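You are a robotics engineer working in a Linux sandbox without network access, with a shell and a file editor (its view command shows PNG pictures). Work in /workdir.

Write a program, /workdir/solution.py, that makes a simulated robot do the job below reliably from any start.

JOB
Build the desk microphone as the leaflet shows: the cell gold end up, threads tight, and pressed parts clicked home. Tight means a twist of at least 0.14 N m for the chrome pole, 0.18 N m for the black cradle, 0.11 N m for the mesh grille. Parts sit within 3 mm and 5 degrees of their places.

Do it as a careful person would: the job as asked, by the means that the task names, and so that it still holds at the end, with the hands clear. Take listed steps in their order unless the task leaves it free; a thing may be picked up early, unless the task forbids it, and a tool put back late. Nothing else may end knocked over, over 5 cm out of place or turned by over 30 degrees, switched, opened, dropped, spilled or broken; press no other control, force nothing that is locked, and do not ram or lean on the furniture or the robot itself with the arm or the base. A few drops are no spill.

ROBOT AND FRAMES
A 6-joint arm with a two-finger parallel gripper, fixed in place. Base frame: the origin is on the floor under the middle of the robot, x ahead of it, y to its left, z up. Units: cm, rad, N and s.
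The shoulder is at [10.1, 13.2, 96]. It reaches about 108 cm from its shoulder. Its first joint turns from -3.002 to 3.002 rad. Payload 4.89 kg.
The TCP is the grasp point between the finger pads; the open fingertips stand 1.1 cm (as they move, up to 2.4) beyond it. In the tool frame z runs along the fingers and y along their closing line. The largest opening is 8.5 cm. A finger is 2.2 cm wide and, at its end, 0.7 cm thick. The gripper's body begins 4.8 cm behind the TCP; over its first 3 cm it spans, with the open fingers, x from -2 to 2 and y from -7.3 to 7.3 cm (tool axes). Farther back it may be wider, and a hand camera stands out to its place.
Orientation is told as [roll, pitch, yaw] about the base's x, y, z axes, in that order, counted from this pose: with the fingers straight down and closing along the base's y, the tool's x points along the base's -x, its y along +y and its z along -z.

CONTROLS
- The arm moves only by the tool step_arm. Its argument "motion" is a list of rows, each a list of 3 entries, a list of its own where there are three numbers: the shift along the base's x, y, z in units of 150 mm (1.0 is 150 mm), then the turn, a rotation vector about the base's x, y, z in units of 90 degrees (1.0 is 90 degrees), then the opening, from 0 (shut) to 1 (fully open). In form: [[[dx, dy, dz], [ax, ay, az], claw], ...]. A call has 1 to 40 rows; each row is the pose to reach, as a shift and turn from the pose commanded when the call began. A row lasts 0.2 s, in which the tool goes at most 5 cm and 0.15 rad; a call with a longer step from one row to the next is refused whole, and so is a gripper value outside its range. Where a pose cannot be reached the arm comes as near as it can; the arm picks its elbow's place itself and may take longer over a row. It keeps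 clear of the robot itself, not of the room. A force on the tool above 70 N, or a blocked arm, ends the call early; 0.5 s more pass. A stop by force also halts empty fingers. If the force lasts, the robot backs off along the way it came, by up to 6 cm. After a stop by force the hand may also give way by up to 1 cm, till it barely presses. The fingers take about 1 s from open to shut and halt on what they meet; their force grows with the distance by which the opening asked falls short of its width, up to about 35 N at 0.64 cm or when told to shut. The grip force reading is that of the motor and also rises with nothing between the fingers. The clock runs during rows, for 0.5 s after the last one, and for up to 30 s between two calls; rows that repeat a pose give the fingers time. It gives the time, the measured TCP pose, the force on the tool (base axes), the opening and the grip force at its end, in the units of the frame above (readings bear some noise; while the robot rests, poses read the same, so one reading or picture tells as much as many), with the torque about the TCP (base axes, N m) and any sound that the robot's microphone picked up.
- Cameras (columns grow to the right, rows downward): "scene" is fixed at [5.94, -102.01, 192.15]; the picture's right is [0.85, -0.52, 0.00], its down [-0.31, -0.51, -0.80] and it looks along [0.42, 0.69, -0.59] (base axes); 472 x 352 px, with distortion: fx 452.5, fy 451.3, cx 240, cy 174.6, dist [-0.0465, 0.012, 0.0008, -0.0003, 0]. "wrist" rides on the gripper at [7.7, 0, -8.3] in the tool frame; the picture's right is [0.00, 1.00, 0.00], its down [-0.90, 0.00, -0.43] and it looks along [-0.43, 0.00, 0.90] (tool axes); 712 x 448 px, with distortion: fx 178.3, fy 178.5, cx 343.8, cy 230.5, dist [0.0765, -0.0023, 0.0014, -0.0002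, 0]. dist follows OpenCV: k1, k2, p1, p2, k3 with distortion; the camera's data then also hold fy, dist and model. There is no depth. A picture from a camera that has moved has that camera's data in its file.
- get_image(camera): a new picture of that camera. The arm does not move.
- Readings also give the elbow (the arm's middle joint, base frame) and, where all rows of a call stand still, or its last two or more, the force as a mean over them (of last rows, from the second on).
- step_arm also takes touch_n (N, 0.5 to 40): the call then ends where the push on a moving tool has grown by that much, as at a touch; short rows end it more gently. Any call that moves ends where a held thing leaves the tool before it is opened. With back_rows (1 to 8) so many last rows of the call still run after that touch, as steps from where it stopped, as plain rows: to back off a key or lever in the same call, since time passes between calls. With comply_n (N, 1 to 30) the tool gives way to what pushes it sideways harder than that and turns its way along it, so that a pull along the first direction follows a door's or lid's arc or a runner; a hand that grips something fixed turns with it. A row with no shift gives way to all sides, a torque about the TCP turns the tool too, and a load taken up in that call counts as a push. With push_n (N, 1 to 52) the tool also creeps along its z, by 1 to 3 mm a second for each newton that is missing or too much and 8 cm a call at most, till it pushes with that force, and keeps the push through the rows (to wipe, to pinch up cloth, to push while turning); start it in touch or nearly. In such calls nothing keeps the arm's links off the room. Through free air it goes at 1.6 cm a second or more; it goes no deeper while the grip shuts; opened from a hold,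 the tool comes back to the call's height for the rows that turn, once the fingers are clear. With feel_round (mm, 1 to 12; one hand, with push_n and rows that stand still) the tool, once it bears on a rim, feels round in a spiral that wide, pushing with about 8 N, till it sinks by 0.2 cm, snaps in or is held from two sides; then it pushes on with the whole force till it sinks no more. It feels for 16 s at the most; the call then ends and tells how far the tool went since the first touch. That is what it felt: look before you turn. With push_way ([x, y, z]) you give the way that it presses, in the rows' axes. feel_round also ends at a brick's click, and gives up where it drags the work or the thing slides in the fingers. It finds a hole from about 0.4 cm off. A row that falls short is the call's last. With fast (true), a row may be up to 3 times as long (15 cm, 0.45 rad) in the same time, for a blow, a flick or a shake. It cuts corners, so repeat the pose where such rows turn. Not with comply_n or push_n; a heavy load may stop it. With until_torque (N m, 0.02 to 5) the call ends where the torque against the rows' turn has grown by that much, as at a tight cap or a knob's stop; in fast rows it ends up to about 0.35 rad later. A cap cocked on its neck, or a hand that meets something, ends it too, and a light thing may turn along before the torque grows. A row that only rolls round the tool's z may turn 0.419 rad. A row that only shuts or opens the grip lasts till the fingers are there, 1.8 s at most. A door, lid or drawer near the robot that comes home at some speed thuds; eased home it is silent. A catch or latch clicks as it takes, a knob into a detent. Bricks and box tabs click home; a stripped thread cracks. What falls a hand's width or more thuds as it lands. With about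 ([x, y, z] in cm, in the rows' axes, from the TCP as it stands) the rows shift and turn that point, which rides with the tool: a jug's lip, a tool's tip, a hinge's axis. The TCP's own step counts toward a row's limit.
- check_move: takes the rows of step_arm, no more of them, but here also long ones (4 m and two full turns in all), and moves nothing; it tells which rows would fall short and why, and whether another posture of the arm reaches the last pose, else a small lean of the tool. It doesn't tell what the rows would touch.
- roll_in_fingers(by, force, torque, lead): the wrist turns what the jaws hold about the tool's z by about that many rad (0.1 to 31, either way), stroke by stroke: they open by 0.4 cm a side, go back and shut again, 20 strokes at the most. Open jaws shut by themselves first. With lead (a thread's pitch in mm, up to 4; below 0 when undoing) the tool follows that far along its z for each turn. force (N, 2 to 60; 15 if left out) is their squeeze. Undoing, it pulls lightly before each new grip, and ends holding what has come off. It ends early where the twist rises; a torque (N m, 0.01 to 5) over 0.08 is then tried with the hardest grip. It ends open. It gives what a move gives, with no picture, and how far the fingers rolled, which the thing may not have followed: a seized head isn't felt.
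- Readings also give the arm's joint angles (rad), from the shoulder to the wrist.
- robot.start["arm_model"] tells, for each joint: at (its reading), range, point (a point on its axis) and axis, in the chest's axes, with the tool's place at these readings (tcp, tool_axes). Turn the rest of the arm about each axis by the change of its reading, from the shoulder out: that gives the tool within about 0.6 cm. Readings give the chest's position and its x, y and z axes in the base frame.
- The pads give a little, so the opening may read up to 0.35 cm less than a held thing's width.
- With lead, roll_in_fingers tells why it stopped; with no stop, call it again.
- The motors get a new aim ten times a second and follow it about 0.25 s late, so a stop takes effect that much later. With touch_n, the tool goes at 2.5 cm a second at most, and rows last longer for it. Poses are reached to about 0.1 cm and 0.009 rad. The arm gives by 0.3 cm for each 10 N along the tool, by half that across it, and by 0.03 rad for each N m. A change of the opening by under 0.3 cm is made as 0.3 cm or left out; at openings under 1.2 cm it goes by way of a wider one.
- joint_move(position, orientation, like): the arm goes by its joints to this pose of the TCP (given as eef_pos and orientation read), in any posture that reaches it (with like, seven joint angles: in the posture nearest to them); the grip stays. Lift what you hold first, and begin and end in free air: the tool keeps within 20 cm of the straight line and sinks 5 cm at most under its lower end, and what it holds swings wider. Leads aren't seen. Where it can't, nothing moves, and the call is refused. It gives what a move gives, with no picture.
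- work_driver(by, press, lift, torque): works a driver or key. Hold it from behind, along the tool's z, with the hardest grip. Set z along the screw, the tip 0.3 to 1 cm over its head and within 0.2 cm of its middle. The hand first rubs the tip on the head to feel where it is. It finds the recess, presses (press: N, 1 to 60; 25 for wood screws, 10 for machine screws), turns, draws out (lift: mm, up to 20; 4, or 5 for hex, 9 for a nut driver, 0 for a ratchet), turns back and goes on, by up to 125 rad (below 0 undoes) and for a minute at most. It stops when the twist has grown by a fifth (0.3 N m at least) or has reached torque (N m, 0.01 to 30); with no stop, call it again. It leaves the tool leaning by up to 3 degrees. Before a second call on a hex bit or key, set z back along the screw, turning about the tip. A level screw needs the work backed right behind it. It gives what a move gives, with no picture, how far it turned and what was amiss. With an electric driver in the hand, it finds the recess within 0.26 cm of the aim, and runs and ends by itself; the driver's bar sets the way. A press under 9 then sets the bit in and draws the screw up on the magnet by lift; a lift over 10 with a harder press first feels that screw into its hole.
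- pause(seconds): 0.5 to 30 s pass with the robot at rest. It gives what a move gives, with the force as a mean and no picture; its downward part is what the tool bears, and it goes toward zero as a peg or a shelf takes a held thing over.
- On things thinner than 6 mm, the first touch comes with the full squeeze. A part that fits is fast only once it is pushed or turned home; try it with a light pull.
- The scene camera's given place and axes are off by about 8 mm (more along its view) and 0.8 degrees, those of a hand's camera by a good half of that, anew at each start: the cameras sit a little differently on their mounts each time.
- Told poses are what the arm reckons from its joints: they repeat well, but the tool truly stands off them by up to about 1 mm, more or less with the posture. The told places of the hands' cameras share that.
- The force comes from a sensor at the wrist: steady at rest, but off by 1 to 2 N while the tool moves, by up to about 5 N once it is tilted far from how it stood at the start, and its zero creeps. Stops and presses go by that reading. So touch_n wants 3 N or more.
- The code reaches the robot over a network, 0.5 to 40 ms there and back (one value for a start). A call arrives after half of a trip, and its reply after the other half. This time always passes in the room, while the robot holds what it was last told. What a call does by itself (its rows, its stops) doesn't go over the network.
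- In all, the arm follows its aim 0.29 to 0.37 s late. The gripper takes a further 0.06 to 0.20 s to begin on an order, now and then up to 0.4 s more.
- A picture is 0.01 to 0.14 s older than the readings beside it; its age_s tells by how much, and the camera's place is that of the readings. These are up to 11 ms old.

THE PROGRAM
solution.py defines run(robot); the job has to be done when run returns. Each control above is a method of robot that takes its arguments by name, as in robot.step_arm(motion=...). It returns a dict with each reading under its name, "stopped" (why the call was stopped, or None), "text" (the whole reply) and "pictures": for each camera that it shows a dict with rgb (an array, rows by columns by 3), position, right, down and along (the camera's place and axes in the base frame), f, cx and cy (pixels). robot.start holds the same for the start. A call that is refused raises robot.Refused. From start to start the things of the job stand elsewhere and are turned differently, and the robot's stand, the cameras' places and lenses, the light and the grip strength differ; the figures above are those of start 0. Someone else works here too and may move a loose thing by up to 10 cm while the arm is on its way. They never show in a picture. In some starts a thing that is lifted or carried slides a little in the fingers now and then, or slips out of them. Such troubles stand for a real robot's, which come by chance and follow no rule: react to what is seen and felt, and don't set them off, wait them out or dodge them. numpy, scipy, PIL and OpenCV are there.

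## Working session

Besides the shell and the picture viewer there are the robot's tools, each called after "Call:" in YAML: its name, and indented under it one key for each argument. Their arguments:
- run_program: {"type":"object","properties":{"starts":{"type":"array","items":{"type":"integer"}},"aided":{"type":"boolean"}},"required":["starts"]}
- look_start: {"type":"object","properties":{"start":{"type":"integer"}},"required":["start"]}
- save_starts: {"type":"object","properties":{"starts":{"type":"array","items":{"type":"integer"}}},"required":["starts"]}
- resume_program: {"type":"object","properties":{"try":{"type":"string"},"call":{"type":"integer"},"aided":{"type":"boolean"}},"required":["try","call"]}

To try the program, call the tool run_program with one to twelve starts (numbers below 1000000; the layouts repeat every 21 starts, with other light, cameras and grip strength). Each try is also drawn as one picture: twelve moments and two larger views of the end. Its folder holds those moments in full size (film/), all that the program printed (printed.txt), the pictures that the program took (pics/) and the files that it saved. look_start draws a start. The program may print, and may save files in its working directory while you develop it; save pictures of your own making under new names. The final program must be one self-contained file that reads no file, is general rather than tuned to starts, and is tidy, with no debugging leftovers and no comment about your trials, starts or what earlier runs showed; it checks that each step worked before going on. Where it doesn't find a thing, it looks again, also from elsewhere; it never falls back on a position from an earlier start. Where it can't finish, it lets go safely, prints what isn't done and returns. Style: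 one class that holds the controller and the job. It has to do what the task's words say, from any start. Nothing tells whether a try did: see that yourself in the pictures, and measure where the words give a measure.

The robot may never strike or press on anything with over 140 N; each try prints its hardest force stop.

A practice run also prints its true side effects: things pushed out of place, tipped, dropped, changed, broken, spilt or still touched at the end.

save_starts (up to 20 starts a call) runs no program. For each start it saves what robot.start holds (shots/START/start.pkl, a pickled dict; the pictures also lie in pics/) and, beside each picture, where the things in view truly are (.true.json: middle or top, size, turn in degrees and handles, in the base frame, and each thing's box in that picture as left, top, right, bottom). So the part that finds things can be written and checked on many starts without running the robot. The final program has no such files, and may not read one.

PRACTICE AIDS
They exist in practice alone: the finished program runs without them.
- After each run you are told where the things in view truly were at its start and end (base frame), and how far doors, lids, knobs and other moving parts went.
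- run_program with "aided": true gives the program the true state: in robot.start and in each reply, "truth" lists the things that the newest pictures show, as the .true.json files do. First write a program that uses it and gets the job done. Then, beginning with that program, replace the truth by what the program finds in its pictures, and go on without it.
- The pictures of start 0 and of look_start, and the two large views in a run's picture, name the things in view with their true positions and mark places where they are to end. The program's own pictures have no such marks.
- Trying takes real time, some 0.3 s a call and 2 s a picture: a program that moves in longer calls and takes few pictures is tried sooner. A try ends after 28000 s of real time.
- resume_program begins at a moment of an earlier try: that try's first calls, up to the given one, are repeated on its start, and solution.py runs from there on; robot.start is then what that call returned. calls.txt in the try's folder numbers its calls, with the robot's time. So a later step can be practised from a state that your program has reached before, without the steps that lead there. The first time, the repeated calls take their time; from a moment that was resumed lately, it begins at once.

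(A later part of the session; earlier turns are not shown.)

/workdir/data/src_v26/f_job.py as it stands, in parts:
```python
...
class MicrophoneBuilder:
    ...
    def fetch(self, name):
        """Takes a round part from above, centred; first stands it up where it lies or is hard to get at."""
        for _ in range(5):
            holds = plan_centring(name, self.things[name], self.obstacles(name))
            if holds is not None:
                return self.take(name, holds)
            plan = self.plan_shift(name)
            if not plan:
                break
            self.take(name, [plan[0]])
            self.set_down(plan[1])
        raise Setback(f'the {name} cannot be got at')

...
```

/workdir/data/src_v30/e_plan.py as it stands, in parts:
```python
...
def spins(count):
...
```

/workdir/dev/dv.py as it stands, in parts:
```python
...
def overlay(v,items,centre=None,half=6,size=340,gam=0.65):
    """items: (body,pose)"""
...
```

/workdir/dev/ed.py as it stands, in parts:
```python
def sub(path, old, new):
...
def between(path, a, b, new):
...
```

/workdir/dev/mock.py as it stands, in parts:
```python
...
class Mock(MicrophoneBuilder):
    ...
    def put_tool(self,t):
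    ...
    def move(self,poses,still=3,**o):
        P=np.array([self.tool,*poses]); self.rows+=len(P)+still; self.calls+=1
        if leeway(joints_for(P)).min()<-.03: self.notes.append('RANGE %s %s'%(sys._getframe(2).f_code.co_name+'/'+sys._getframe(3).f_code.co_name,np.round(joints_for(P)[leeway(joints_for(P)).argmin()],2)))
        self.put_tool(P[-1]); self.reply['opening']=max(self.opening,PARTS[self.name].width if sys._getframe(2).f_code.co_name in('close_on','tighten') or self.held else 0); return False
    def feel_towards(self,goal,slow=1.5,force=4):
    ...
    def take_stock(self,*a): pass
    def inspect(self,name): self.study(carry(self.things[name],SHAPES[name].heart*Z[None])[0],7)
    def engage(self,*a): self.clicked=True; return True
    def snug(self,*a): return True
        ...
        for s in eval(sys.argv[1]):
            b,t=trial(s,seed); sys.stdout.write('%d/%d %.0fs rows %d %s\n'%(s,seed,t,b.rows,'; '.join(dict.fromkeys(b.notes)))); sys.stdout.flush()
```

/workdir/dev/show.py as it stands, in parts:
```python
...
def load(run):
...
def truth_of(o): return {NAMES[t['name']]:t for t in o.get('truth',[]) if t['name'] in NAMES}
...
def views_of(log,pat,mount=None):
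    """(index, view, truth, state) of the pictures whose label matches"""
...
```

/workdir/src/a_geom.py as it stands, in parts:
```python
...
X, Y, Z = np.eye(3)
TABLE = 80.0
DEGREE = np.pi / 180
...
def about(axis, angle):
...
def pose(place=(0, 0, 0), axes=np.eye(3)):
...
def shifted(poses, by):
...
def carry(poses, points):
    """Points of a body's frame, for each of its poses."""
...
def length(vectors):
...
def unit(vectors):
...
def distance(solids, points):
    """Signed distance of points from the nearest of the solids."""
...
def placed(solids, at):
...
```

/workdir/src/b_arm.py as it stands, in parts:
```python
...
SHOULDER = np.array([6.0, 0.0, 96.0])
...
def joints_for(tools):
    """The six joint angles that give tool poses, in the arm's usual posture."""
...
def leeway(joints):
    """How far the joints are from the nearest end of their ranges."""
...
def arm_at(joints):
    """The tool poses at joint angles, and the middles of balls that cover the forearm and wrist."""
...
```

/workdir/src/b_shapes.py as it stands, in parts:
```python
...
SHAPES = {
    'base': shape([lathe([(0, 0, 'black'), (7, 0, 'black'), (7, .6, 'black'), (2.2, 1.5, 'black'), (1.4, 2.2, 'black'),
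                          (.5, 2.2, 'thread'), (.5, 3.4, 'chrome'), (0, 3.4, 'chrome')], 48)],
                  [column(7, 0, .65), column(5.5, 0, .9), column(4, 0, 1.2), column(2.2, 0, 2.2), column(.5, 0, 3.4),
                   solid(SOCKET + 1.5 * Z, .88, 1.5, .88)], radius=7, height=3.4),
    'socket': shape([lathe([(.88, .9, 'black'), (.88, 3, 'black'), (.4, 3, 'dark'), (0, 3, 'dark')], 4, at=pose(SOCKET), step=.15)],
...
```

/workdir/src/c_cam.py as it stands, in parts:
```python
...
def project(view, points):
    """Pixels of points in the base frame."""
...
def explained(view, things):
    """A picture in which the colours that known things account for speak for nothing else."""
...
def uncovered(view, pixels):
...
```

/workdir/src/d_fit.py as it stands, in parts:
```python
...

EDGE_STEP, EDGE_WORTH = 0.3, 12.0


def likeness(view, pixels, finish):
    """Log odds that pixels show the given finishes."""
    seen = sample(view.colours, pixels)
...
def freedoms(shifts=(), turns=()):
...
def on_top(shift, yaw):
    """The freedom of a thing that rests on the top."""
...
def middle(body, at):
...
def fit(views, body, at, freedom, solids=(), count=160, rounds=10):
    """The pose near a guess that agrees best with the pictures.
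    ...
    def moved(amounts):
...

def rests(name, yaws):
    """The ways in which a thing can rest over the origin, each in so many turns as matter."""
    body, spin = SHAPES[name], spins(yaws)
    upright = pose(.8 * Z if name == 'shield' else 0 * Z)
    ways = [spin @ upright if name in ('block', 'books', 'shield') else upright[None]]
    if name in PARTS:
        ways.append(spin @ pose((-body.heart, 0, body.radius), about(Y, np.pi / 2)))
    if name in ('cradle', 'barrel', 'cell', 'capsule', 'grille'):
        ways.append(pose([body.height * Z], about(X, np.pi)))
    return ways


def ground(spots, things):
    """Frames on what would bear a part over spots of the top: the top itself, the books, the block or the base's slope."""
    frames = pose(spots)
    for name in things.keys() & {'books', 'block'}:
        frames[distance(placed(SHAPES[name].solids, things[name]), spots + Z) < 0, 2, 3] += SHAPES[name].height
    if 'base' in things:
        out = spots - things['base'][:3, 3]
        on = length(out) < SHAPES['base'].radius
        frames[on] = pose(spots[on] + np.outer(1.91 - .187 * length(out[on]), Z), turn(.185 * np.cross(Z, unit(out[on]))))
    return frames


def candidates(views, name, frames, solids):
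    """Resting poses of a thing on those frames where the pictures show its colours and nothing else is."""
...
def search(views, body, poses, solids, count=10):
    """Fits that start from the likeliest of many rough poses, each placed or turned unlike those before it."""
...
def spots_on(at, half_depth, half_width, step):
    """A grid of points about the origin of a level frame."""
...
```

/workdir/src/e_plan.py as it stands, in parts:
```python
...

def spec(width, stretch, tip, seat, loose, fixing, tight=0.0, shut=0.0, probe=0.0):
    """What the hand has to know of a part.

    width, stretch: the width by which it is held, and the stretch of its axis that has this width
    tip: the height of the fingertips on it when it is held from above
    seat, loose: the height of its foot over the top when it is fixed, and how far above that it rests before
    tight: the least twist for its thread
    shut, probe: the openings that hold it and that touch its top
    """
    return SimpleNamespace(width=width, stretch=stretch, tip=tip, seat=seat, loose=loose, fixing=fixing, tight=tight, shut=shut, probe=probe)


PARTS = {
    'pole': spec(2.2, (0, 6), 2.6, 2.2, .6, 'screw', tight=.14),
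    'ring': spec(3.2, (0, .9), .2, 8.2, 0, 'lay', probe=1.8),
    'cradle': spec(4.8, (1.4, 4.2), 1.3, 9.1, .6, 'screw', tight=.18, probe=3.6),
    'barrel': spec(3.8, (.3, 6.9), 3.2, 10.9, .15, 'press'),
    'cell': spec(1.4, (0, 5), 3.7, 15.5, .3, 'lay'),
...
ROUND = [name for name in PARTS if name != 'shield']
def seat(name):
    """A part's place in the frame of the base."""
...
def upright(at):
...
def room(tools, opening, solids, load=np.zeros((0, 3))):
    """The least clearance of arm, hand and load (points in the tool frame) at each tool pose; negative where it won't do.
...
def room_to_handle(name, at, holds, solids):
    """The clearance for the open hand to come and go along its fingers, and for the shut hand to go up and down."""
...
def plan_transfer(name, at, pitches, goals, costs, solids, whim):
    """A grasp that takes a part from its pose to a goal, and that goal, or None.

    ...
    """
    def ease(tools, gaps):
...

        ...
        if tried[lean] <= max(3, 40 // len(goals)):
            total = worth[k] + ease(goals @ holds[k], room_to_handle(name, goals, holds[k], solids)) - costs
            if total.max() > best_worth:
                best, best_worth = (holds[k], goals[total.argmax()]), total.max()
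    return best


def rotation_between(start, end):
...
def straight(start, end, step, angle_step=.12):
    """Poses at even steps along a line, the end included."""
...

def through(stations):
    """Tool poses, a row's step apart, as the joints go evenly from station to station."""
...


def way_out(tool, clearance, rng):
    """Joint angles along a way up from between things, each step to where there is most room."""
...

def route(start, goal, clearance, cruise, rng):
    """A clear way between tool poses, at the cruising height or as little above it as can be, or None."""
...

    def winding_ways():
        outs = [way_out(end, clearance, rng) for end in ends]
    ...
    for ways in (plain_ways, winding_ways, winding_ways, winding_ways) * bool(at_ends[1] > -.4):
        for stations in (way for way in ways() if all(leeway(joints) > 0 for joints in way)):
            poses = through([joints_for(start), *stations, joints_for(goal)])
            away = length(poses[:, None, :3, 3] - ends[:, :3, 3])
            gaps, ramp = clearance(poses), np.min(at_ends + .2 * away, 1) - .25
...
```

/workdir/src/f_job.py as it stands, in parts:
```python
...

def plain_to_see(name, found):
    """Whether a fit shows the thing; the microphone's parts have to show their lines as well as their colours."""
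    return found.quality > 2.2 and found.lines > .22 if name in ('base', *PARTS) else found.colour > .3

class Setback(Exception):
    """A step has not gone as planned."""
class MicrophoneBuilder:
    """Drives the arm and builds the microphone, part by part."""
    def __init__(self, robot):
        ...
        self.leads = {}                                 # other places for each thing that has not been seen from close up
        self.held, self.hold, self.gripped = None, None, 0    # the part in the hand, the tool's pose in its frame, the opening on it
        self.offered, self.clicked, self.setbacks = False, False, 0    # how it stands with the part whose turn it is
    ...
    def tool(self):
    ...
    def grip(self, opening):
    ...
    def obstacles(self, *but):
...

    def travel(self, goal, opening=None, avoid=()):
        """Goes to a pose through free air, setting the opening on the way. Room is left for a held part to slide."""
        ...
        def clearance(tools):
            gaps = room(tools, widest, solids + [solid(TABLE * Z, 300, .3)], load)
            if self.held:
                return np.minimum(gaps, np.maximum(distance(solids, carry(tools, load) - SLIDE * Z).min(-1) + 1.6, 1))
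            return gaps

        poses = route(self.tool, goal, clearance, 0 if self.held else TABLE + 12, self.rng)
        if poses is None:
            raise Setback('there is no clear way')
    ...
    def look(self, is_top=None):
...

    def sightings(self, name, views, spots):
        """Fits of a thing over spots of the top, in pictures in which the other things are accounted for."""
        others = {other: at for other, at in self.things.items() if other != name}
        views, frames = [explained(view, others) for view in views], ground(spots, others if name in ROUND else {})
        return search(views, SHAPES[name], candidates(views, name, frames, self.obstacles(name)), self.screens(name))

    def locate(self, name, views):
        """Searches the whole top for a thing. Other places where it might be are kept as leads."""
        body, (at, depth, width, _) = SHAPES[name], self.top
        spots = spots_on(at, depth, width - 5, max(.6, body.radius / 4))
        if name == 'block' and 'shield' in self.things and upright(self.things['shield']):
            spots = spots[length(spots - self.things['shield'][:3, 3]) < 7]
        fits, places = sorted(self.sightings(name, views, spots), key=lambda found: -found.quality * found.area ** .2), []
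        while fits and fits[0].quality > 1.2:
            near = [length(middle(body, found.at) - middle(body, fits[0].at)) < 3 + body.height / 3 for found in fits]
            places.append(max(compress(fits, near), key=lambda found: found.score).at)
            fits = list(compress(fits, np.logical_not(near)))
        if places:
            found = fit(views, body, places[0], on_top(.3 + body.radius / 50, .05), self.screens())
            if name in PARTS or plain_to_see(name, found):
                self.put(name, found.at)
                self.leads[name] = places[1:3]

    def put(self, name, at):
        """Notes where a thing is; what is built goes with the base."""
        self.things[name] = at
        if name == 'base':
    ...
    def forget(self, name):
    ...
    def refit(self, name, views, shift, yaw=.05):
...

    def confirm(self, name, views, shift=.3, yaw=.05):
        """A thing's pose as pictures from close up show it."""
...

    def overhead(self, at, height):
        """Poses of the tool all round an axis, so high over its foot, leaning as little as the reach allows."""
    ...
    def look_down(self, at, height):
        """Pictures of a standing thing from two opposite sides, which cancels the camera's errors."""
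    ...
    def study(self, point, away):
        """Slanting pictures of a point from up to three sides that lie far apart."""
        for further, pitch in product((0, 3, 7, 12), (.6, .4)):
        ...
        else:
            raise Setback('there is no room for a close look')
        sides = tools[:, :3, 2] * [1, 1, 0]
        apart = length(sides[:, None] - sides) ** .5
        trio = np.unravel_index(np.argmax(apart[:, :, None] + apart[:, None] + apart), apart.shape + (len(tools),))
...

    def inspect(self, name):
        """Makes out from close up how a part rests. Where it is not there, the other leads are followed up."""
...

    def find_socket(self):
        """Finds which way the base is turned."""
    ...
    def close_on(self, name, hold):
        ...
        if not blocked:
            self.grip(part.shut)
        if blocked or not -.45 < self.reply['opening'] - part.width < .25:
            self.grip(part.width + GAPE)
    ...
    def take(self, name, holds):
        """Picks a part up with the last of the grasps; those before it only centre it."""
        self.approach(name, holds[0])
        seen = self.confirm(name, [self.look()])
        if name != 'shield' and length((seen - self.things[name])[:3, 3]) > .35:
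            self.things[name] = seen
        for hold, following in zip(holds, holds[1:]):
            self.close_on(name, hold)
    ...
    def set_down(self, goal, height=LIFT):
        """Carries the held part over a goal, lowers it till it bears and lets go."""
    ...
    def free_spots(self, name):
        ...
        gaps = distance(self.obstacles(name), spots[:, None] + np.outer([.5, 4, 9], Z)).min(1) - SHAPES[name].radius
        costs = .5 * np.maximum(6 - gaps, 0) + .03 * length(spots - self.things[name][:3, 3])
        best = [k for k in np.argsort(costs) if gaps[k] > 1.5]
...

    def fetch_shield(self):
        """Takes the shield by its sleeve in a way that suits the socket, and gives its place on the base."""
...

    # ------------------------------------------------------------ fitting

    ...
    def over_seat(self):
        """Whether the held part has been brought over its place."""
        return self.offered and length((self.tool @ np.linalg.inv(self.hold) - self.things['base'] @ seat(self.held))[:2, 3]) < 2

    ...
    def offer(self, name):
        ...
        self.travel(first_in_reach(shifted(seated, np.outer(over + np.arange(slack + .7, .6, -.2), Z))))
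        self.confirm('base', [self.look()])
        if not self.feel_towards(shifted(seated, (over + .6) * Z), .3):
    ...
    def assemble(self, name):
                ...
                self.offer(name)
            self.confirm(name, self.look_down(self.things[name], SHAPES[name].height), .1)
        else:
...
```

View /tmp/a.png

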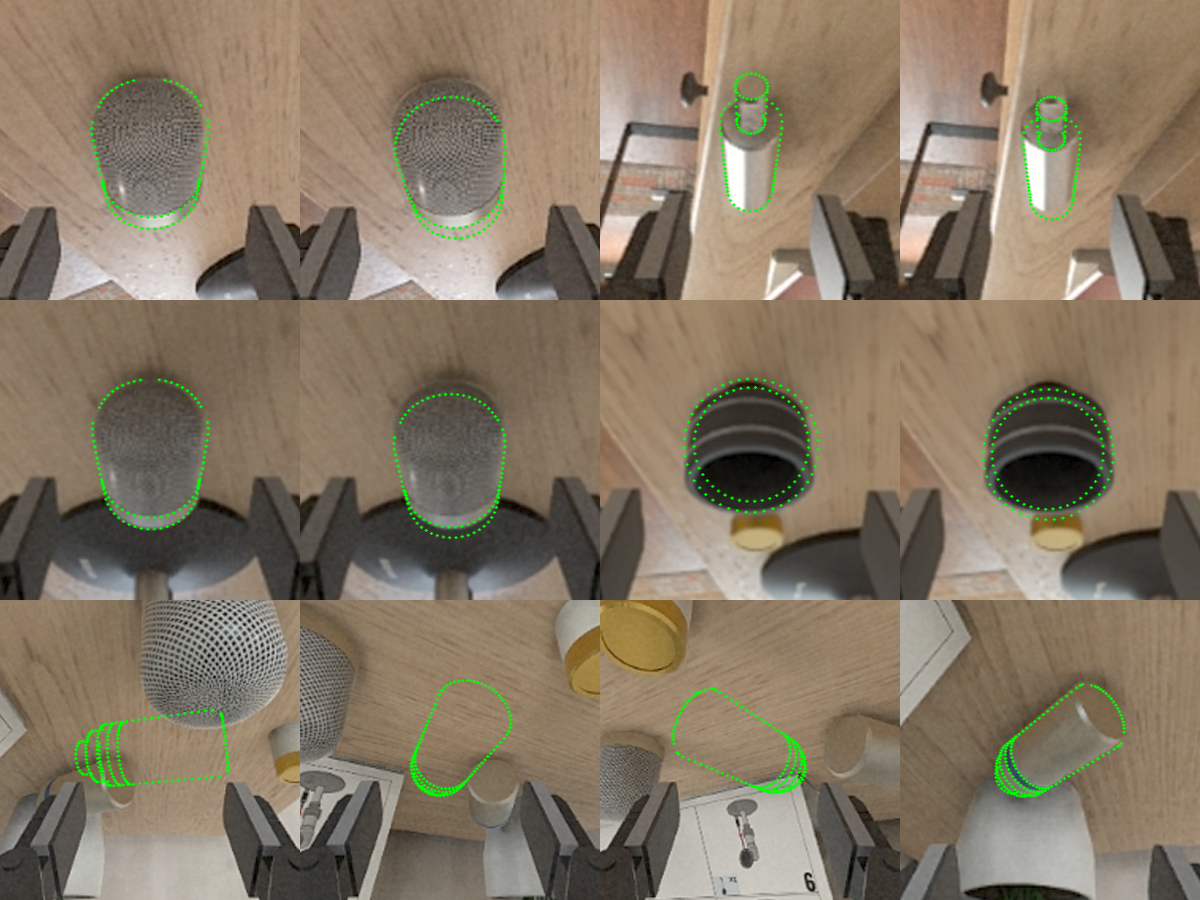

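```bash
cd /workdir/dev; cat > t44.py <<'E'
from show import *
import collections
Q=collections.defaultdict(list)
for d in sorted(glob.glob('/workdir/runs/031_*')):
    log=pickle.load(open(d+'/log.pkl','rb')); T={}; fl=None; k=0
    for n,kw,o,w,st in log:
        if n in('get_image','step_arm'): k+=1
        if n=='get_image': T.update(truth_of(o))
        if n=='fit' and w[-1]=='inspect':
            nm=kw['name']; e=10*length(middle(SHAPES[nm],o['at'])-T[nm]['centre'])
            if fl is None: fl=(o,e); continue
            f,e0=fl; fl=None
            if e0<3.5: Q[nm].append((f['colour'],f['lines'],f['quality'],o['score']/f['score'],e0))
            else: print(d[-7:],k,nm,'flat err %.1f q %.2f %.2f  propped err %.1f q %.2f %.2f ratio %.2f'%(e0,f['colour'],f['lines'],e,o['colour'],o['lines'],o['score']/f['score']),T[nm]['centre'],T[nm]['tilt'],middle(SHAPES[nm],st['things'][nm]))
for nm,q in Q.items(): q=np.array(q); print(nm,len(q),'min',q.min(0),'med',np.median(q,0),'max',q.max(0))
E
python t44.py
```

```text
start63 224 cradle flat err 19.3 q -0.18 0.21  propped err 3.9 q 1.75 0.28 ratio 6.54 [74.6, 32.7, 82.1] 0 [81.6  26.34 82.1 ]
start70 365 barrel flat err 47.2 q 0.01 0.20  propped err 47.5 q 0.88 0.23 ratio 2.00 [98.8, 44.5, 81.9] 90 [93.03 37.01 81.9 ]
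start74 741 shield flat err 9.2 q 2.16 0.36  propped err 1.8 q 2.53 0.50 ratio 1.52 [75.0, -29.1, 81.6] 85 [ 75.29 -29.21  80.8 ]
start74 791 shield flat err 10.2 q 2.12 0.31  propped err 2.2 q 2.58 0.47 ratio 1.74 [75.0, -29.1, 81.6] 85 [ 75.07 -28.98  81.45]
start74 841 shield flat err 8.6 q 2.17 0.36  propped err 2.0 q 2.60 0.50 ratio 1.58 [75.0, -29.1, 81.6] 85 [ 75.14 -28.99  81.45]
start74 891 shield flat err 8.8 q 2.26 0.35  propped err 2.5 q 2.66 0.50 ratio 1.53 [75.0, -29.1, 81.6] 85 [ 75.12 -29.09  81.4 ]
start74 942 shield flat err 9.3 q 2.10 0.35  propped err 1.8 q 2.63 0.48 ratio 1.67 [75.0, -29.1, 81.6] 85 [ 75.11 -29.06  81.37]
start74 993 shield flat err 8.7 q 1.98 0.35  propped err 2.4 q 2.62 0.47 ratio 1.71 [75.0, -29.1, 81.6] 85 [ 75.12 -29.01  81.46]
start74 1044 shield flat err 8.9 q 2.22 0.35  propped err 2.9 q 2.71 0.51 ratio 1.63 [75.0, -29.1, 81.6] 85 [ 75.14 -28.99  81.4 ]
pole 26 min [1.81 0.37 5.05 0.84 0.35] med [2.13 0.43 5.56 1.03 0.84] max [2.43 0.48 6.15 1.14 2.33]
ring 19 min [2.12 0.48 6.07 0.97 0.58] med [2.68 0.6  7.55 1.   1.  ] max [2.97 0.66 8.06 1.23 1.71]
cradle 12 min [1.72 0.32 4.27 0.99 0.44] med [2.26 0.53 6.47 1.04 0.83] max [2.46 0.56 6.95 1.4  2.67]
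barrel 26 min [0.57 0.37 4.32 0.74 0.25] med [1.27 0.44 4.68 1.05 1.03] max [1.67 0.52 5.22 1.21 2.94]
cell 16 min [2.34 0.56 6.79 0.96 0.2 ] med [2.68 0.6  7.47 0.99 1.07] max [2.94 0.62 7.75 1.05 2.02]
capsule 11 min [0.98 0.53 5.21 0.92 0.42] med [1.66 0.57 6.2  1.04 0.78] max [1.98 0.61 6.77 1.1  1.44]
grille 26 min [1.58 0.32 4.59 0.94 0.54] med [1.84 0.4  5.   1.03 1.14] max [2.07 0.43 5.39 1.14 2.04]
```

```bash
cd /workdir/dev; cat > t43.py <<'E'
from show import *
log=load('031_start74'); ims=[]
V=views_of(log,'shield.*inspect')[:3]
at=[l[2]['at'] for l in log if l[0]=='fit' and l[3][-1]=='inspect' and l[1]['name']=='shield'][1]; print(at)
for v in V: ims.append(overlay(v,[(SHAPES['shield'],at)],half=15,size=420))
cv2.imwrite('/tmp/a.png',np.hstack(ims)); print({n:a[:3,3] for n,a in V[0].st['things'].items()})
E
python t43.py
```

```text
[[  0.46   0.87   0.16  73.27]
 [  0.01   0.18  -0.98 -17.94]
 [ -0.89   0.46   0.08  80.59]
 [  0.     0.     0.     1.  ]]
{'leaflet': array([99.95, 14.49, 80.  ]), 'base': array([78.4 , 10.55, 80.  ]), 'fern': array([94.07, 54.09, 80.  ]), 'books': array([ 88.37, -44.53,  80.  ]), 'cradle': array([78.4 , 10.55, 89.1 ]), 'capsule': array([78.4 , 10.55, 98.7 ]), 'ring': array([78.4 , 10.55, 88.2 ]), 'pen pot': array([100.07, -15.08,  80.  ]), 'block': array([ 78.02, -12.14,  80.  ]), 'barrel': array([78.4 , 10.55, 90.9 ]), 'cell': array([78.4 , 10.55, 95.5 ]), 'pole': array([78.4 , 10.55, 82.2 ]), 'grille': array([78.4 , 10.55, 97.85]), 'shield': array([ 73.33, -18.03,  80.8 ])}
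```

View /tmp/a.png

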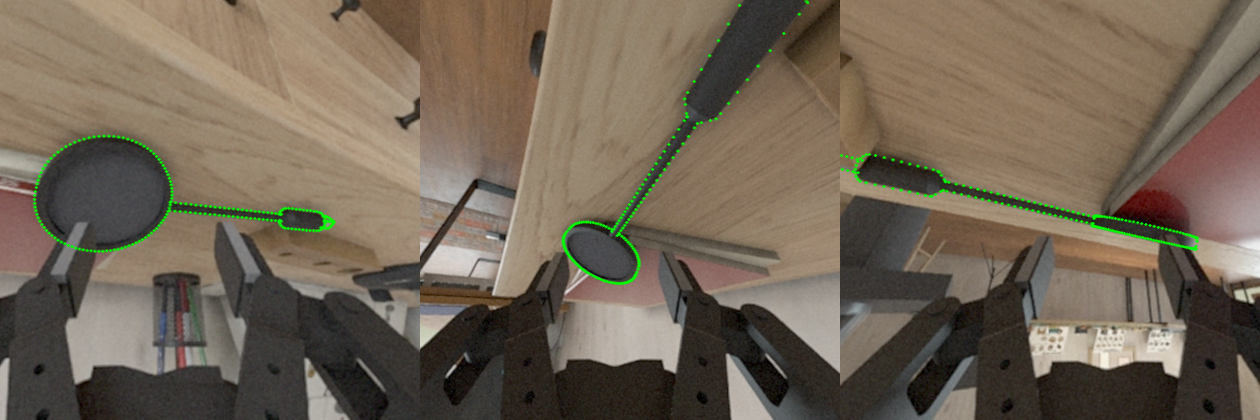

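```bash
cd /workdir/dev; cat > t43.py <<'E'
from show import *
log=load('031_start74'); ims=[]
V=[v for v in views_of(log,'shield') if v.k>700 and v.k<800]
c=np.array([77.95,-15.5,82.2])
def ok(v):
    q=project(v,c); return uncovered(v,q[None])[0] and 40<q[0]<670 and 40<q[1]<400
V=sorted([v for v in V if ok(v)],key=lambda v:length(v.at[:3,3]-c)/(.1+abs(unit(v.at[:3,3]-c)[2])))[:3]
for v in V: ims.append(overlay(v,[(SHAPES['ring'],pose((0,0,0)))],centre=c,half=6,size=420))
cv2.imwrite('/tmp/a.png',np.hstack(ims))
E
python t43.py
```

```text
(no output)
```

View /tmp/a.png

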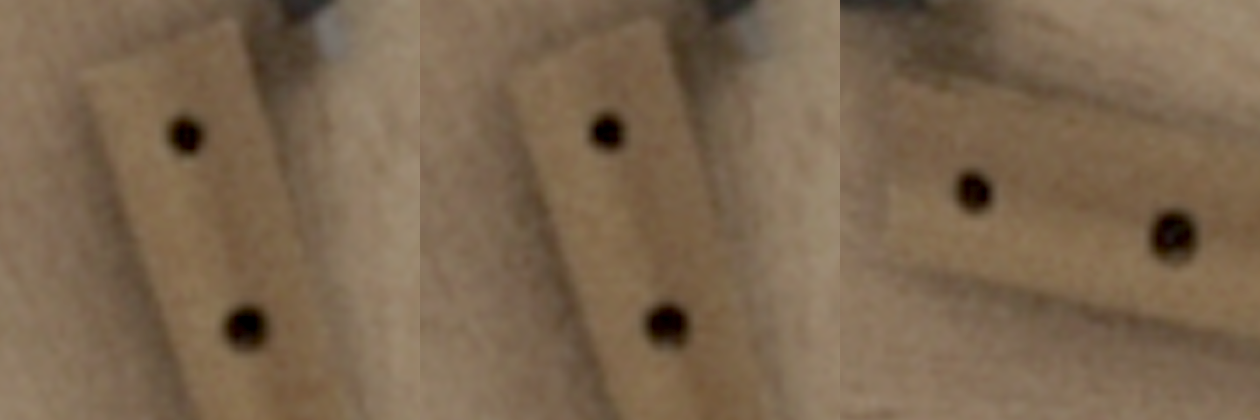

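```bash
cd /workdir/dev; cat > t45.py <<'E'
from show import *
import collections
rng=np.random.default_rng(1); R=collections.defaultdict(list)
for d in sorted(glob.glob('/workdir/runs/031_*'))[int(sys.argv[1])::2]:
    log=pickle.load(open(d+'/log.pkl','rb'))
    for v in views_of(log,'take/look|offer/look'):
        nm=re.search(r'\((\w+)\)',v.label)[1] if 'take' in v.label else 'base'; th=dict(v.st['things'])
        if v.st['held']: th[v.st['held']]=v.tool@np.linalg.inv(v.st['hold'])
        if nm in v.truth and length(middle(SHAPES[nm],th[nm])-v.truth[nm]['centre'])>.35: print(d[-7:],v.k,nm,'off',length(middle(SHAPES[nm],th[nm])-v.truth[nm]['centre'])); continue
        S=[o for n,a in th.items() if n!=nm for o in placed(SHAPES[n].solids,a)]; row=[]
        for off in (0,.6,1.2,3):
            at=shifted(th[nm],off*about(Z,rng.uniform(0,7))@X)
            a=fit([v],SHAPES[nm],at,on_top(.04,.005),S,rounds=6); b=fit([v],SHAPES[nm],at,on_top(.4,.05),S)
            row+=[a.quality,a.lines,a.score/b.score if b.score>0 else -1]
        R[nm].append(row)
pickle.dump(dict(R),open(f'/tmp/r{sys.argv[1]}.pkl','wb'))
E
export OMP_NUM_THREADS=1; python t45.py 0 & python t45.py 1; wait; python - <<'E'
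import pickle,numpy as np
np.set_printoptions(precision=2,suppress=True,linewidth=190)
A,B=[pickle.load(open(f'/tmp/r{k}.pkl','rb')) for k in(0,1)]
for n in A:
    q=np.array(A[n]+B.get(n,[])); print(n,len(q),'min',q.min(0)[:3],'p10',np.percentile(q,10,0)[:3],'| caught',[round(np.mean((q[:,k]<2.2)|(q[:,k+1]<.22)|(q[:,k+2]<.75)),2) for k in(0,3,6,9)])
E
```

```text
start63 226 cradle off 0.39230909704491324
pole 26 min [4.21 0.32 0.86] p10 [4.43 0.35 0.98] | caught [np.float64(0.0), np.float64(0.69), np.float64(0.92), np.float64(1.0)]
base 83 min [5.77 0.4  0.84] p10 [6.43 0.46 0.91] | caught [np.float64(0.0), np.float64(0.01), np.float64(0.86), np.float64(0.99)]
ring 19 min [6.86 0.48 1.  ] p10 [7.03 0.51 1.  ] | caught [np.float64(0.0), np.float64(0.95), np.float64(1.0), np.float64(1.0)]
cradle 12 min [6.01 0.4  0.91] p10 [6.07 0.4  0.92] | caught [np.float64(0.0), np.float64(0.42), np.float64(1.0), np.float64(1.0)]
barrel 26 min [3.68 0.35 0.7 ] p10 [4.34 0.39 0.78] | caught [np.float64(0.08), np.float64(0.77), np.float64(1.0), np.float64(1.0)]
cell 16 min [6.64 0.46 0.97] p10 [6.76 0.49 0.98] | caught [np.float64(0.0), np.float64(0.94), np.float64(1.0), np.float64(1.0)]
capsule 11 min [5.73 0.5  1.  ] p10 [5.95 0.53 1.  ] | caught [np.float64(0.0), np.float64(0.91), np.float64(1.0), np.float64(1.0)]
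grille 26 min [4.65 0.3  0.9 ] p10 [5.06 0.36 0.93] | caught [np.float64(0.0), np.float64(0.35), np.float64(0.92), np.float64(1.0)]
shield 9 min [3.91 0.35 0.78] p10 [4.63 0.43 0.82] | caught [np.float64(0.0), np.float64(0.67), np.float64(0.89), np.float64(1.0)]
```

```bash
cd /workdir/dev; cat ed.py; cp -r ../src ../data/src_v31; python - <<'E'
from ed import *
P,J='e_plan','f_job'
import inspect,ed
print(inspect.getsource(ed))
E
```

```text
def sub(path, old, new):
    path='/workdir/src/'+path; s=open(path).read(); assert s.count(old)==1, (path, old, s.count(old)); open(path,'w').write(s.replace(old,new))
def between(path, a, b, new):
    path='/workdir/src/'+path; s=open(path).read(); assert s.count(a)==1,(a,s.count(a)); i=s.index(a); j=s.index(b,i+1); open(path,'w').write(s[:i]+new+s[j:])
def sub(path, old, new):
    path='/workdir/src/'+path; s=open(path).read(); assert s.count(old)==1, (path, old, s.count(old)); open(path,'w').write(s.replace(old,new))
def between(path, a, b, new):
    path='/workdir/src/'+path; s=open(path).read(); assert s.count(a)==1,(a,s.count(a)); i=s.index(a); j=s.index(b,i+1); open(path,'w').write(s[:i]+new+s[j:])
```

```bash
cd /workdir/dev; python - <<'E'
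from ed import *
P,J='e_plan.py','f_job.py'
sub(P,"tight=0.0, shut=0.0, probe=0.0)","tight=0.0, probe=0.0)")
sub(P,"    shut, probe: the openings that hold it and that touch its top\n","    probe: the opening at which the fingertips touch its top\n")
sub(P,"tight=tight, shut=shut, probe","tight=tight, probe")
sub(J,"            self.grip(part.shut)\n        if blocked or not -.45 <","            self.grip(0)\n        if blocked or not -.7 <")
sub(J,"            self.grip(part.shut)\n","            self.grip(0)\n")
sub(P,"""            total = worth[k] + ease(goals @ holds[k], room_to_handle(name, goals, holds[k], solids)) - costs
""","""            total = worth[k] + ease(goals @ holds[k], room_to_handle(name, goals, holds[k], solids)) - costs
            total -= .2 * abs(joints_for(goals @ holds[k]) - joints_for(at @ holds[k])).max(-1)
""")
between(P,"def through(stations)","def way_out",'''def through(stations, taut):
    """Tool poses, a row's step apart, as the joints go evenly from station to station. If taut, the TCP goes straight."""
    poses = []
    for start, end in zip(stations, stations[1:]):
        fine = arm_at(np.linspace(start, end, 9))[0]
        steps = max(length(np.diff(fine[:, :3, 3], axis=0)).max() / 2.5, length(rotation_between(fine[:-1], fine[1:])).max() / .125)
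        leg = arm_at(np.linspace(start, end, int(8 * steps) + 2))[0]
        if taut:
            leg[:, :3, 3] = np.linspace(leg[0, :3, 3], leg[-1, :3, 3], len(leg))
        poses.extend(leg[1:])
    return np.array(poses)


''')
between(P,"def route(","    def winding_ways",'''def route(start, goal, clearance, cruise, rng, risk=None):
    """A clear way between tool poses, or None: that of least risk, or else one as little above the cruising height as can be."""
    ends = np.array([start, goal])
    inward, heights = unit((SHOULDER - ends[:, :3, 3]) * [1, 1, 0]), ends[:, 2, 3]

    def plain_ways():
        if heights.min() > cruise or length((goal - start)[:3, 3]) < 5:
            yield []
        for back, up in sorted(product((0, -5, 6, 14, 24), (0, 3, 7, 12, 18, 25, 32)), key=lambda way: 2 * abs(way[0]) + way[1]):
            for levels in (max(*heights, cruise), np.maximum(heights, cruise)):
                yield joints_for(shifted(ends, np.outer(levels - heights + up, Z) + back * inward))
        yield []

''')
sub(P,"""        for stations in (way for way in ways() if all(leeway(joints) > 0 for joints in way)):
            poses = through([joints_for(start), *stations, joints_for(goal)])
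""","""        options = (through([joints_for(start), *way, joints_for(goal)], taut)
                   for way in ways() if all(leeway(joints) > 0 for joints in way) for taut in (False, True))
        for poses in sorted(options, key=risk) if risk else options:
""")
sub(J,"""        poses = route(self.tool, goal, clearance, 0 if self.held else TABLE + 12, self.rng)
""","""        def risk(tools):
            return np.sum(.15 + self.peril(carry(tools, load.mean(0)[None])))

        poses = route(self.tool, goal, clearance, 0 if self.held else TABLE + 12, self.rng, risk if self.held else None)
""")
sub(J,"    def travel(self",'''    def peril(self, points):
        """How likely a part that is let fall from each point is to roll off the top."""
        return np.exp(distance([(*self.top[:3], 99)], points) / (2 + .4 * np.maximum(points[..., 2] - TABLE, 0)))

    def travel(self''')
sub(J,"0) + .03 * length(spots - self.things[name][:3, 3])","0) + .03 * length(spots - self.things[name][:3, 3]) + 6 * self.peril(spots + 6 * Z)")
sub(J,"return self.offered and length((self.tool @ np.linalg.inv(self.hold) - self.things['base'] @ seat(self.held))[:2, 3]) < 2",
      "off = self.tool @ np.linalg.inv(self.hold) - self.things['base'] @ seat(self.held)\n        return bool(self.offered and length(off[:2, 3]) < 2)")
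sub(J,'''def plain_to_see(name, found):''','''def plain_to_see(name, found, bar=2.2):''')
sub(J,"found.quality > 2.2 and","found.quality > bar and")
between(J,"    def sightings(","    def put(",'''    def sightings(self, name, views, spots):
        """Places over spots of the top where the pictures may show a thing, the likeliest first."""
        body, others = SHAPES[name], {other: at for other, at in self.things.items() if other != name}
        views, frames = [explained(view, others) for view in views], ground(spots, others if name in ROUND else {})
        fits = search(views, body, candidates(views, name, frames, self.obstacles(name)), self.screens(name))
        fits, places = sorted(fits, key=lambda found: -found.quality * found.area ** .2), []
        while fits and fits[0].quality > 1.2:
            near = [length(middle(body, found.at) - middle(body, fits[0].at)) < 3 + body.height / 3 for found in fits]
            places.append(max(compress(fits, near), key=lambda found: found.score).at)
            fits = list(compress(fits, np.logical_not(near)))
        return places

    def locate(self, name, views):
        """Searches the whole top for a thing. Other places where it might be are kept as leads."""
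        body, (at, depth, width, _) = SHAPES[name], self.top
        spots = spots_on(at, depth, width - 5, max(.6, body.radius / 4))
        if name == 'block' and 'shield' in self.things and upright(self.things['shield']):
            spots = spots[length(spots - self.things['shield'][:3, 3]) < 7]
        places = self.sightings(name, views, spots)
        if places:
            found = fit(views, body, places[0], on_top(.3 + body.radius / 50, .05), self.screens())
            if name in PARTS or plain_to_see(name, found):
                self.put(name, found.at)
                self.leads[name] = places[1:3]

''')
between(J,"    def confirm(","    def overhead(",'''    def confirm(self, name):
        """Makes sure by one more picture that a thing has not been moved."""
        views = [self.look()]
        here, near = self.refit(name, views, .04, .005), self.refit(name, views, .4)
        if not plain_to_see(name, here) or here.score < .62 * near.score:
            raise Setback(f'the {name} is not where it was')

''')
sub(J,"""        else:
            raise Setback('there is no room for a close look')
""","""        else:
            return []
""")
sub(J,'from up to three sides that lie far apart."""','from up to three sides that lie far apart, or none if there is no room."""')
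between(J,"    def inspect(","    def find_socket(",'''    def make_out(self, name, views, spot):
        """The pose of a part on or round a spot as pictures from close up show it, flat on its ground or propped up, or None."""
        body, screens = SHAPES[name], self.screens(name)
        for place in self.sightings(name, views, spots_on(pose((*spot[:2], TABLE)), 11, 11, .6))[:1]:
            flat = fit(views, body, place, on_top(.2, .05), screens)
            propped = fit(views, body, flat.at, freedoms(.4 * np.eye(3), .15 * np.eye(3)), screens, rounds=16)
            found = propped if name == 'shield' or propped.score > flat.score + .45 * abs(flat.score) else flat
            if plain_to_see(name, found, 3):
                return found.at
        return None

    def inspect(self, name):
        """Looks at a part from close up. Where it has been moved it is followed, and where it is not there, so are the other leads."""
        body, leads = SHAPES[name], [self.things[name], *self.leads.pop(name, [])]
        for self.things[name] in islice(leads, 5):
            spot = middle(body, self.things[name])
            views = self.study(spot, 7 + 8 * (name == 'shield'))
            at = self.make_out(name, views, spot) if views else None
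            if at is not None and length(middle(body, at) - spot) < 3:
                return self.put(name, at)
            leads += [at] * (at is not None)
        self.forget(name)
        raise Setback(f'the {name} is not where it was')

    def measure_shield(self, shift):
        """Measures the standing shield from above."""
        found = self.refit('shield', self.look_down(self.things['shield'], SHAPES['shield'].height), shift)
        if not plain_to_see('shield', found):
            raise Setback('the shield is not where it was')
        return found.at

''')
sub(J,"""        seen = self.confirm(name, [self.look()])
        if name != 'shield' and length((seen - self.things[name])[:3, 3]) > .35:
            self.things[name] = seen
""","""        self.confirm(name)
""")
sub(J,"self.confirm('base', [self.look()])","self.confirm('base')")
sub(J,"self.confirm(name, self.look_down(self.things[name], SHAPES[name].height), .1)","self.measure_shield(.1)")
between(J,"    def fetch_shield(","    # ------------------------------------------------------------ fitting",'''    def plan_shield(self, at, goals):
        return plan_transfer('shield', at, (38, 41, 45, 50, 55, 60, 66, 72), goals[None], np.zeros(1), self.obstacles('shield'), self.whim)

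    def fetch_shield(self):
        """Takes the shield by its sleeve and gives its place on the base. If no grasp suits the socket, it is first stood in the block anew."""
        self.find_socket()
        sockets = self.things['base'] @ seat('shield') @ spins(2)
        for _ in range(3):
            if upright(self.things['shield']):
                self.things['shield'] = self.measure_shield(.3)
                self.stands = self.things['shield'] @ spins(12)
            else:
                self.inspect('shield')
            plan = self.plan_shield(self.things['shield'], sockets)
            if plan:
                self.take('shield', [plan[0]])
                return np.linalg.inv(self.things['base']) @ plan[1]
            stands = np.array([at for at in self.stands if self.plan_shield(at, sockets)])
            plan = len(stands) and self.plan_shield(self.things['shield'], stands)
            if not plan:
                break
            self.take('shield', [plan[0]])
            self.set_down(plan[1])
        raise Setback('the shield cannot be got at')

''')
sub(J,"        self.held, self.hold, self.gripped = None, None, 0 ","        self.stands = []                                # the poses in which the block holds the shield\n        self.held, self.hold, self.gripped = None, None, 0 ")
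E
grep -n "study(" ../src/f_job.py; grep -n "confirm(" ../src/f_job.py
```

```text
291:    def study(self, point, away):
325:            views = self.study(spot, 7 + 8 * (name == 'shield'))
343:        views, screens = self.study(base[:3, 3] + 2 * Z, 15), self.screens()
351:        views += self.study(carry(base, SOCKET + 2.5 * Z[None])[0], 7)
254:    def confirm(self, name):
387:        self.confirm(name)
543:        self.confirm('base')
```

```bash
cd /workdir/dev; python - <<'E'
from ed import *
J='f_job.py'
between(J,"        for self.things[name] in islice(leads, 5):","        self.forget(name)\n        raise Setback(f'the {name} is not where it was')\n\n    def measure",'''        for _ in range(5):
            self.things[name] = leads.pop(0)
            spot = middle(body, self.things[name])
            at = self.make_out(name, self.study(spot, 7), spot)
            if at is not None and length(middle(body, at) - spot) < 3:
                return self.put(name, at)
            leads[:0] = [at] * (at is not None)
            if not leads:
                break
''')
sub(J,"11, 11, .6))[:1]:","11, 11, .6))[:1] if views else []:")
sub(J,"""        views, screens = self.study(base[:3, 3] + 2 * Z, 15), self.screens()
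""","""        views, screens = self.study(base[:3, 3] + 2 * Z, 15), self.screens()
        if not views:
            raise Setback('there is no room to look at the base')
""")
sub(J,"                self.stands = self.things['shield'] @ spins(12)\n","                self.stands = self.stands or list(self.things['shield'] @ spins(12))\n")
s=open('mock.py').read()
s=s.replace("    def inspect(self,name): self.study(carry(self.things[name],SHAPES[name].heart*Z[None])[0],7)\n","    def make_out(self,name,views,spot): return self.things[name] if views else None\n")
open('mock.py','w').write(s)
E
cat > t46.py <<'E'
"""make_out on logged study views"""
from show import *
for d in sorted(sum((glob.glob(f'/workdir/runs/{r}*') for r in sys.argv[2:]),[]))[int(sys.argv[1])::2]:
    log=pickle.load(open(d+'/log.pkl','rb')); V=views_of(log,'inspect'); out=[]; t0=time.time()
    G=[]
    for v in V:
        if G and len(G[-1])<3 and v.k-G[-1][-1].k<6 and v.label==G[-1][-1].label: G[-1].append(v)
        else: G.append([v])
    for g in G[:16]:
        nm=re.search(r'\((\w+)\)',g[0].label)[1]; b=MicrophoneBuilder(SimpleNamespace(start={})); b.things=dict(g[0].st['things']); b.walls=[]
        T={}; [T.update(v.truth) for v in g]
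        at=b.make_out(nm,g,middle(SHAPES[nm],b.things[nm]))
        if nm not in T: out.append(nm+'?'+str(at is not None)); continue
        e=None if at is None else 10*length(middle(SHAPES[nm],at)-T[nm]['centre']); tl=None if at is None else np.arccos(at[2,2].clip(-1,1))/DEGREE
        if e is None or e>2.5 or abs(tl-T[nm]['tilt'])>3: out.append(f"{g[0].k} {nm} err {e and round(e,1)} tilt {tl and round(tl)}/{T[nm]['tilt']} moved {length(middle(SHAPES[nm],b.things[nm])-T[nm]['centre']):.1f}")
    print(d[-7:],len(G),'%.0fs'%(time.time()-t0),'; '.join(out),flush=True)
E
export OMP_NUM_THREADS=1; timeout 570 python t46.py 0 031 & timeout 570 python t46.py 1 031; wait
```

```text
start62 13 23s 
start60 14 25s 385 barrel err 2.7 tilt 90/90 moved 0.1; 404 barrel err 2.8 tilt 90/90 moved 0.2
start65 12 21s 
start63 12 22s 66 pole err None tilt None/0 moved 0.2; 240 cradle err 4.1 tilt 90/54 moved 0.9
start67 10 18s 
start66 12 22s 
start70 15 27s 
start68 12 22s 
start72 1 2s 
start71 10 19s 
start74 20 29s 786 shield err 2.5 tilt 86/85 moved 0.2
start73 14 24s 
```

```bash
cd /workdir/dev; python - <<'E'
from ed import *
between('d_fit.py',"def rests(","def ground(",'''def rests(name, yaws):
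    """The ways in which a thing can rest over the origin, upright first and then on its side, each in so many turns as matter."""
    body, ways = SHAPES[name], []
    for tilt in [0] + TILTS.get(name, []):
        axes = about(Y, tilt * DEGREE)
        sunk = -.8 if name == 'shield' and not tilt else (body.creases[:, :3] @ axes[2]).min() * bool(tilt)
        ways.append(spins(yaws if tilt % 180 or name in ('block', 'books', 'shield') else 1) @ pose((-body.heart * axes[0, 2], 0, -sunk), axes))
    return ways


''')
sub('d_fit.py',"EDGE_STEP, EDGE_WORTH = 0.3, 12.0\n","""EDGE_STEP, EDGE_WORTH = 0.3, 12.0
# The tilts in degrees at which a part can come to rest, besides upright.
TILTS = {'pole': [90], 'ring': [90], 'cradle': [90, 180, 54], 'barrel': [90, 180], 'cell': [90, 180], 'capsule': [90, 180],
         'grille': [90, 180], 'shield': [90]}
""")
E
cat > t47.py <<'E'
from show import *
log=load(sys.argv[1]); k=int(sys.argv[2]); g=[v for v in views_of(log,'inspect') if k<=v.k<k+6][:3]
nm=re.search(r'\((\w+)\)',g[0].label)[1]; b=MicrophoneBuilder(SimpleNamespace(start={})); b.things=dict(g[0].st['things']); b.walls=[]
spot=middle(SHAPES[nm],b.things[nm]); print(spot,g[-1].truth.get(nm))
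views=[explained(v,{n:a for n,a in b.things.items() if n!=nm}) for v in g]
F=search(views,SHAPES[nm],candidates(views,nm,ground(spots_on(pose((*spot[:2],TABLE)),11,11,.6),b.things),b.obstacles(nm)),b.screens(nm))
for f in F+[fit(views,SHAPES[nm],b.things[nm],on_top(.1,.01),b.screens(nm))]: print(middle(SHAPES[nm],f.at),f.at[:3,2],'%.0f %.0f col %.2f lin %.2f  %.1f'%(f.score,f.area,f.colour,f.lines,f.quality*f.area**.2))
at=b.make_out(nm,g,spot); print(at)
cv2.imwrite('/tmp/a.png',np.hstack([overlay(v,[(SHAPES[nm],b.things[nm]),(SHAPES[nm],F[0].at)],half=14,size=400) for v in g]))
E
python t47.py 031_start63 240 | tail -5; python t47.py 031_start63 66
```

```text
[73.6  35.72 82.1 ] [0. 0. 1.] 6423 4301 col 0.66 lin 0.28  15.5
[[-0.59 -0.   -0.81 75.72]
 [ 0.   -1.    0.   35.59]
 [-0.81  0.    0.59 81.1 ]
 [ 0.    0.    0.    1.  ]]
[ 89.37 -16.24  83.95] {'name': 'chrome pole', 'centre': [89.5, -16.3, 83.9], 'size': [2.2, 2.2, 7.9], 'yaw': -158.0, 'tilt': 0, 'foot_top_z': [80.0, 87.9]}
[ 97.9  -27.74  86.15] [0. 0. 1.] 1938 790 col 1.22 lin 0.09  7.3
[92.51 -9.44 83.95] [0. 0. 1.] 1858 415 col 2.01 lin 0.18  11.6
[100.1  -27.54  83.95] [0. 0. 1.] 1726 594 col 1.46 lin 0.09  7.9
[100.26 -23.78  83.95] [0. 0. 1.] 1354 517 col 1.54 lin 0.07  7.4
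[95.68 -6.97 83.95] [0. 0. 1.] 1795 335 col 1.65 lin 0.24  11.5
[100.57 -17.8   83.95] [0. 0. 1.] 958 302 col 1.55 lin 0.10  7.3
[95.77 -6.87 83.95] [0. 0. 1.] 1721 309 col 1.64 lin 0.25  11.4
[ 90.99 -10.98  83.95] [0. 0. 1.] 1958 519 col 1.63 lin 0.19  10.9
[78.19 -5.27 86.15] [0. 0. 1.] 1825 408 col -0.14 lin 0.22  5.3
[94.13 -3.37 81.09] [0.83 0.55 0.  ] 1141 486 col 0.94 lin 0.20  8.7
[ 89.29 -16.32  83.95] [0. 0. 1.] 2734 850 col -0.22 lin 0.42  12.0
None
```

View /tmp/a.png

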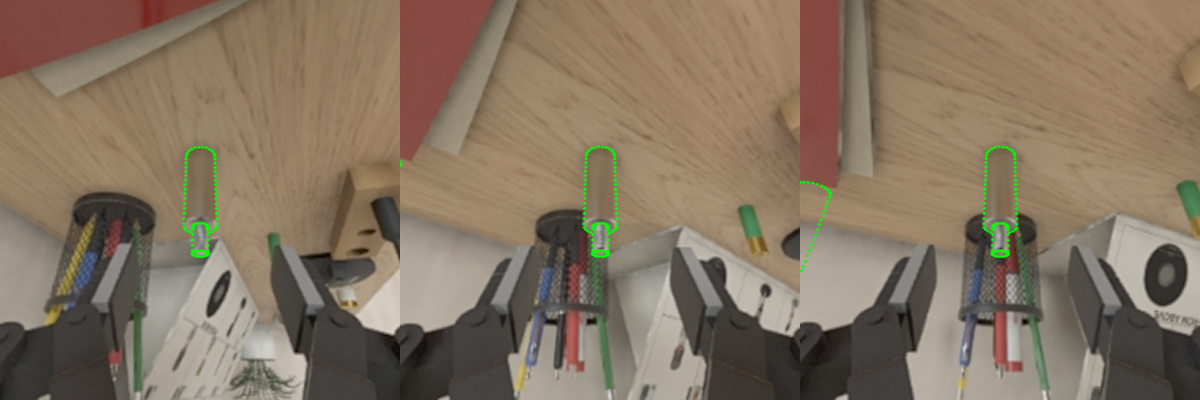

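```bash
cd /workdir/dev; python - <<'E'
from ed import *
J='f_job.py'
between(J,"    def make_out(","    def inspect(",'''    def make_out(self, name, views):
        """The pose of a part at or near its noted place as pictures from close up show it, on its ground or propped up, or None."""
        body, screens = SHAPES[name], self.screens(name)
        spots = spots_on(pose((*middle(body, self.things[name])[:2], TABLE)), 11, 11, .6)
        fits = [fit(views, body, place, on_top(.2, .05), screens) for place in [self.things[name], *self.sightings(name, views, spots)[:2]]]
        flat = max(fits, key=lambda found: (plain_to_see(name, found, 3), found.score))
        propped = fit(views, body, flat.at, freedoms(.4 * np.eye(3), .15 * np.eye(3)), screens, rounds=16)
        found = propped if name == 'shield' or propped.score > flat.score + .45 * abs(flat.score) else flat
        return found.at if plain_to_see(name, found, 3) else None

''')
sub(J,"""            at = self.make_out(name, self.study(spot, 7), spot)
""","""            views = self.study(spot, 7)
            at = self.make_out(name, views) if views else None
""")
s=open('mock.py').read()
s=s.replace("def make_out(self,name,views,spot): return self.things[name] if views else None","def make_out(self,name,views): return self.things[name]")
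open('mock.py','w').write(s)
E
sed -i 's/at=b.make_out(nm,g,middle(SHAPES\[nm\],b.things\[nm\]))/at=b.make_out(nm,g)/' t46.py; sed -i 's/make_out(nm,g,spot)/make_out(nm,g)/' t47.py
export OMP_NUM_THREADS=1; timeout 570 python t46.py 0 031 & timeout 570 python t46.py 1 031; wait
```

```text
start62 13 27s 
start60 14 29s 347 barrel err 2.6 tilt 90/90 moved 0.1; 385 barrel err 2.7 tilt 90/90 moved 0.1; 404 barrel err 2.9 tilt 90/90 moved 0.2
start65 12 24s 
start63 12 25s 
start67 10 19s 
start66 12 23s 
start70 15 26s 
start68 12 21s 
start72 1 2s 
start71 10 17s 
start74 20 27s 
start73 14 23s 
```

```bash
cd /workdir/dev; python - <<'E'
s=open('mock.py').read()
s=s.replace("        self.put_tool(P[-1]);","""        if self.held:
            c=carry(P@np.linalg.inv(self.hold),np.array([[0,0,SHAPES[self.held].height/2]])); self.carry+=len(P); self.risk+=self.peril(c).sum()
        self.put_tool(P[-1]);""").replace("    low=9\n","    carry=risk=0\n").replace("rows %d %s\\n'%(s,seed,t,b.rows,","rows %d carry %d peril %.2f %s\\n'%(s,seed,t,b.rows,b.carry,b.risk/max(b.carry,1),")
open('mock.py','w').write(s)
E
export OMP_NUM_THREADS=1; (timeout 560 python mock.py "range(0,21,2)" "[0]" > /tmp/m0.txt 2>&1 &) ; timeout 540 python mock.py "range(1,21,2)" "[0]" > /tmp/m1.txt 2>&1; sleep 30; cat /tmp/m0.txt /tmp/m1.txt | cut -c1-400
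```

```text
0/0 43s rows 3703 carry 362 peril 0.20 lay barrel
2/0 53s rows 3999 carry 426 peril 0.24 lay barrel
4/0 31s rows 3273 carry 308 peril 0.22 
6/0 58s rows 3886 carry 402 peril 0.18 
8/0 39s rows 3592 carry 337 peril 0.19 
10/0 55s rows 3962 carry 424 peril 0.24 lay grille
12/0 53s rows 3986 carry 388 peril 0.21 lay barrel; lay grille
14/0 61s rows 3893 carry 346 peril 0.18 lay grille
16/0 43s rows 3484 carry 344 peril 0.26 lay pole
18/0 43s rows 3583 carry 373 peril 0.26 lay pole; lay barrel
20/0 71s rows 4153 carry 439 peril 0.16 lay grille
1/0 45s rows 3939 carry 432 peril 0.21 lay pole; lay barrel
3/0 37s rows 3886 carry 347 peril 0.17 lay barrel
5/0 60s rows 3971 carry 410 peril 0.22 lay grille
7/0 67s rows 3931 carry 415 peril 0.27 lay pole; lay barrel
9/0 47s rows 3869 carry 436 peril 0.44 lay barrel
11/0 68s rows 4064 carry 410 peril 0.22 lay pole; lay grille
13/0 57s rows 3908 carry 383 peril 0.14 lay pole; lay barrel
15/0 68s rows 4212 carry 419 peril 0.15 lay pole; lay grille
17/0 49s rows 3876 carry 456 peril 0.29 lay grille
19/0 40s rows 3796 carry 446 peril 0.37 lay barrel; lay grille
```

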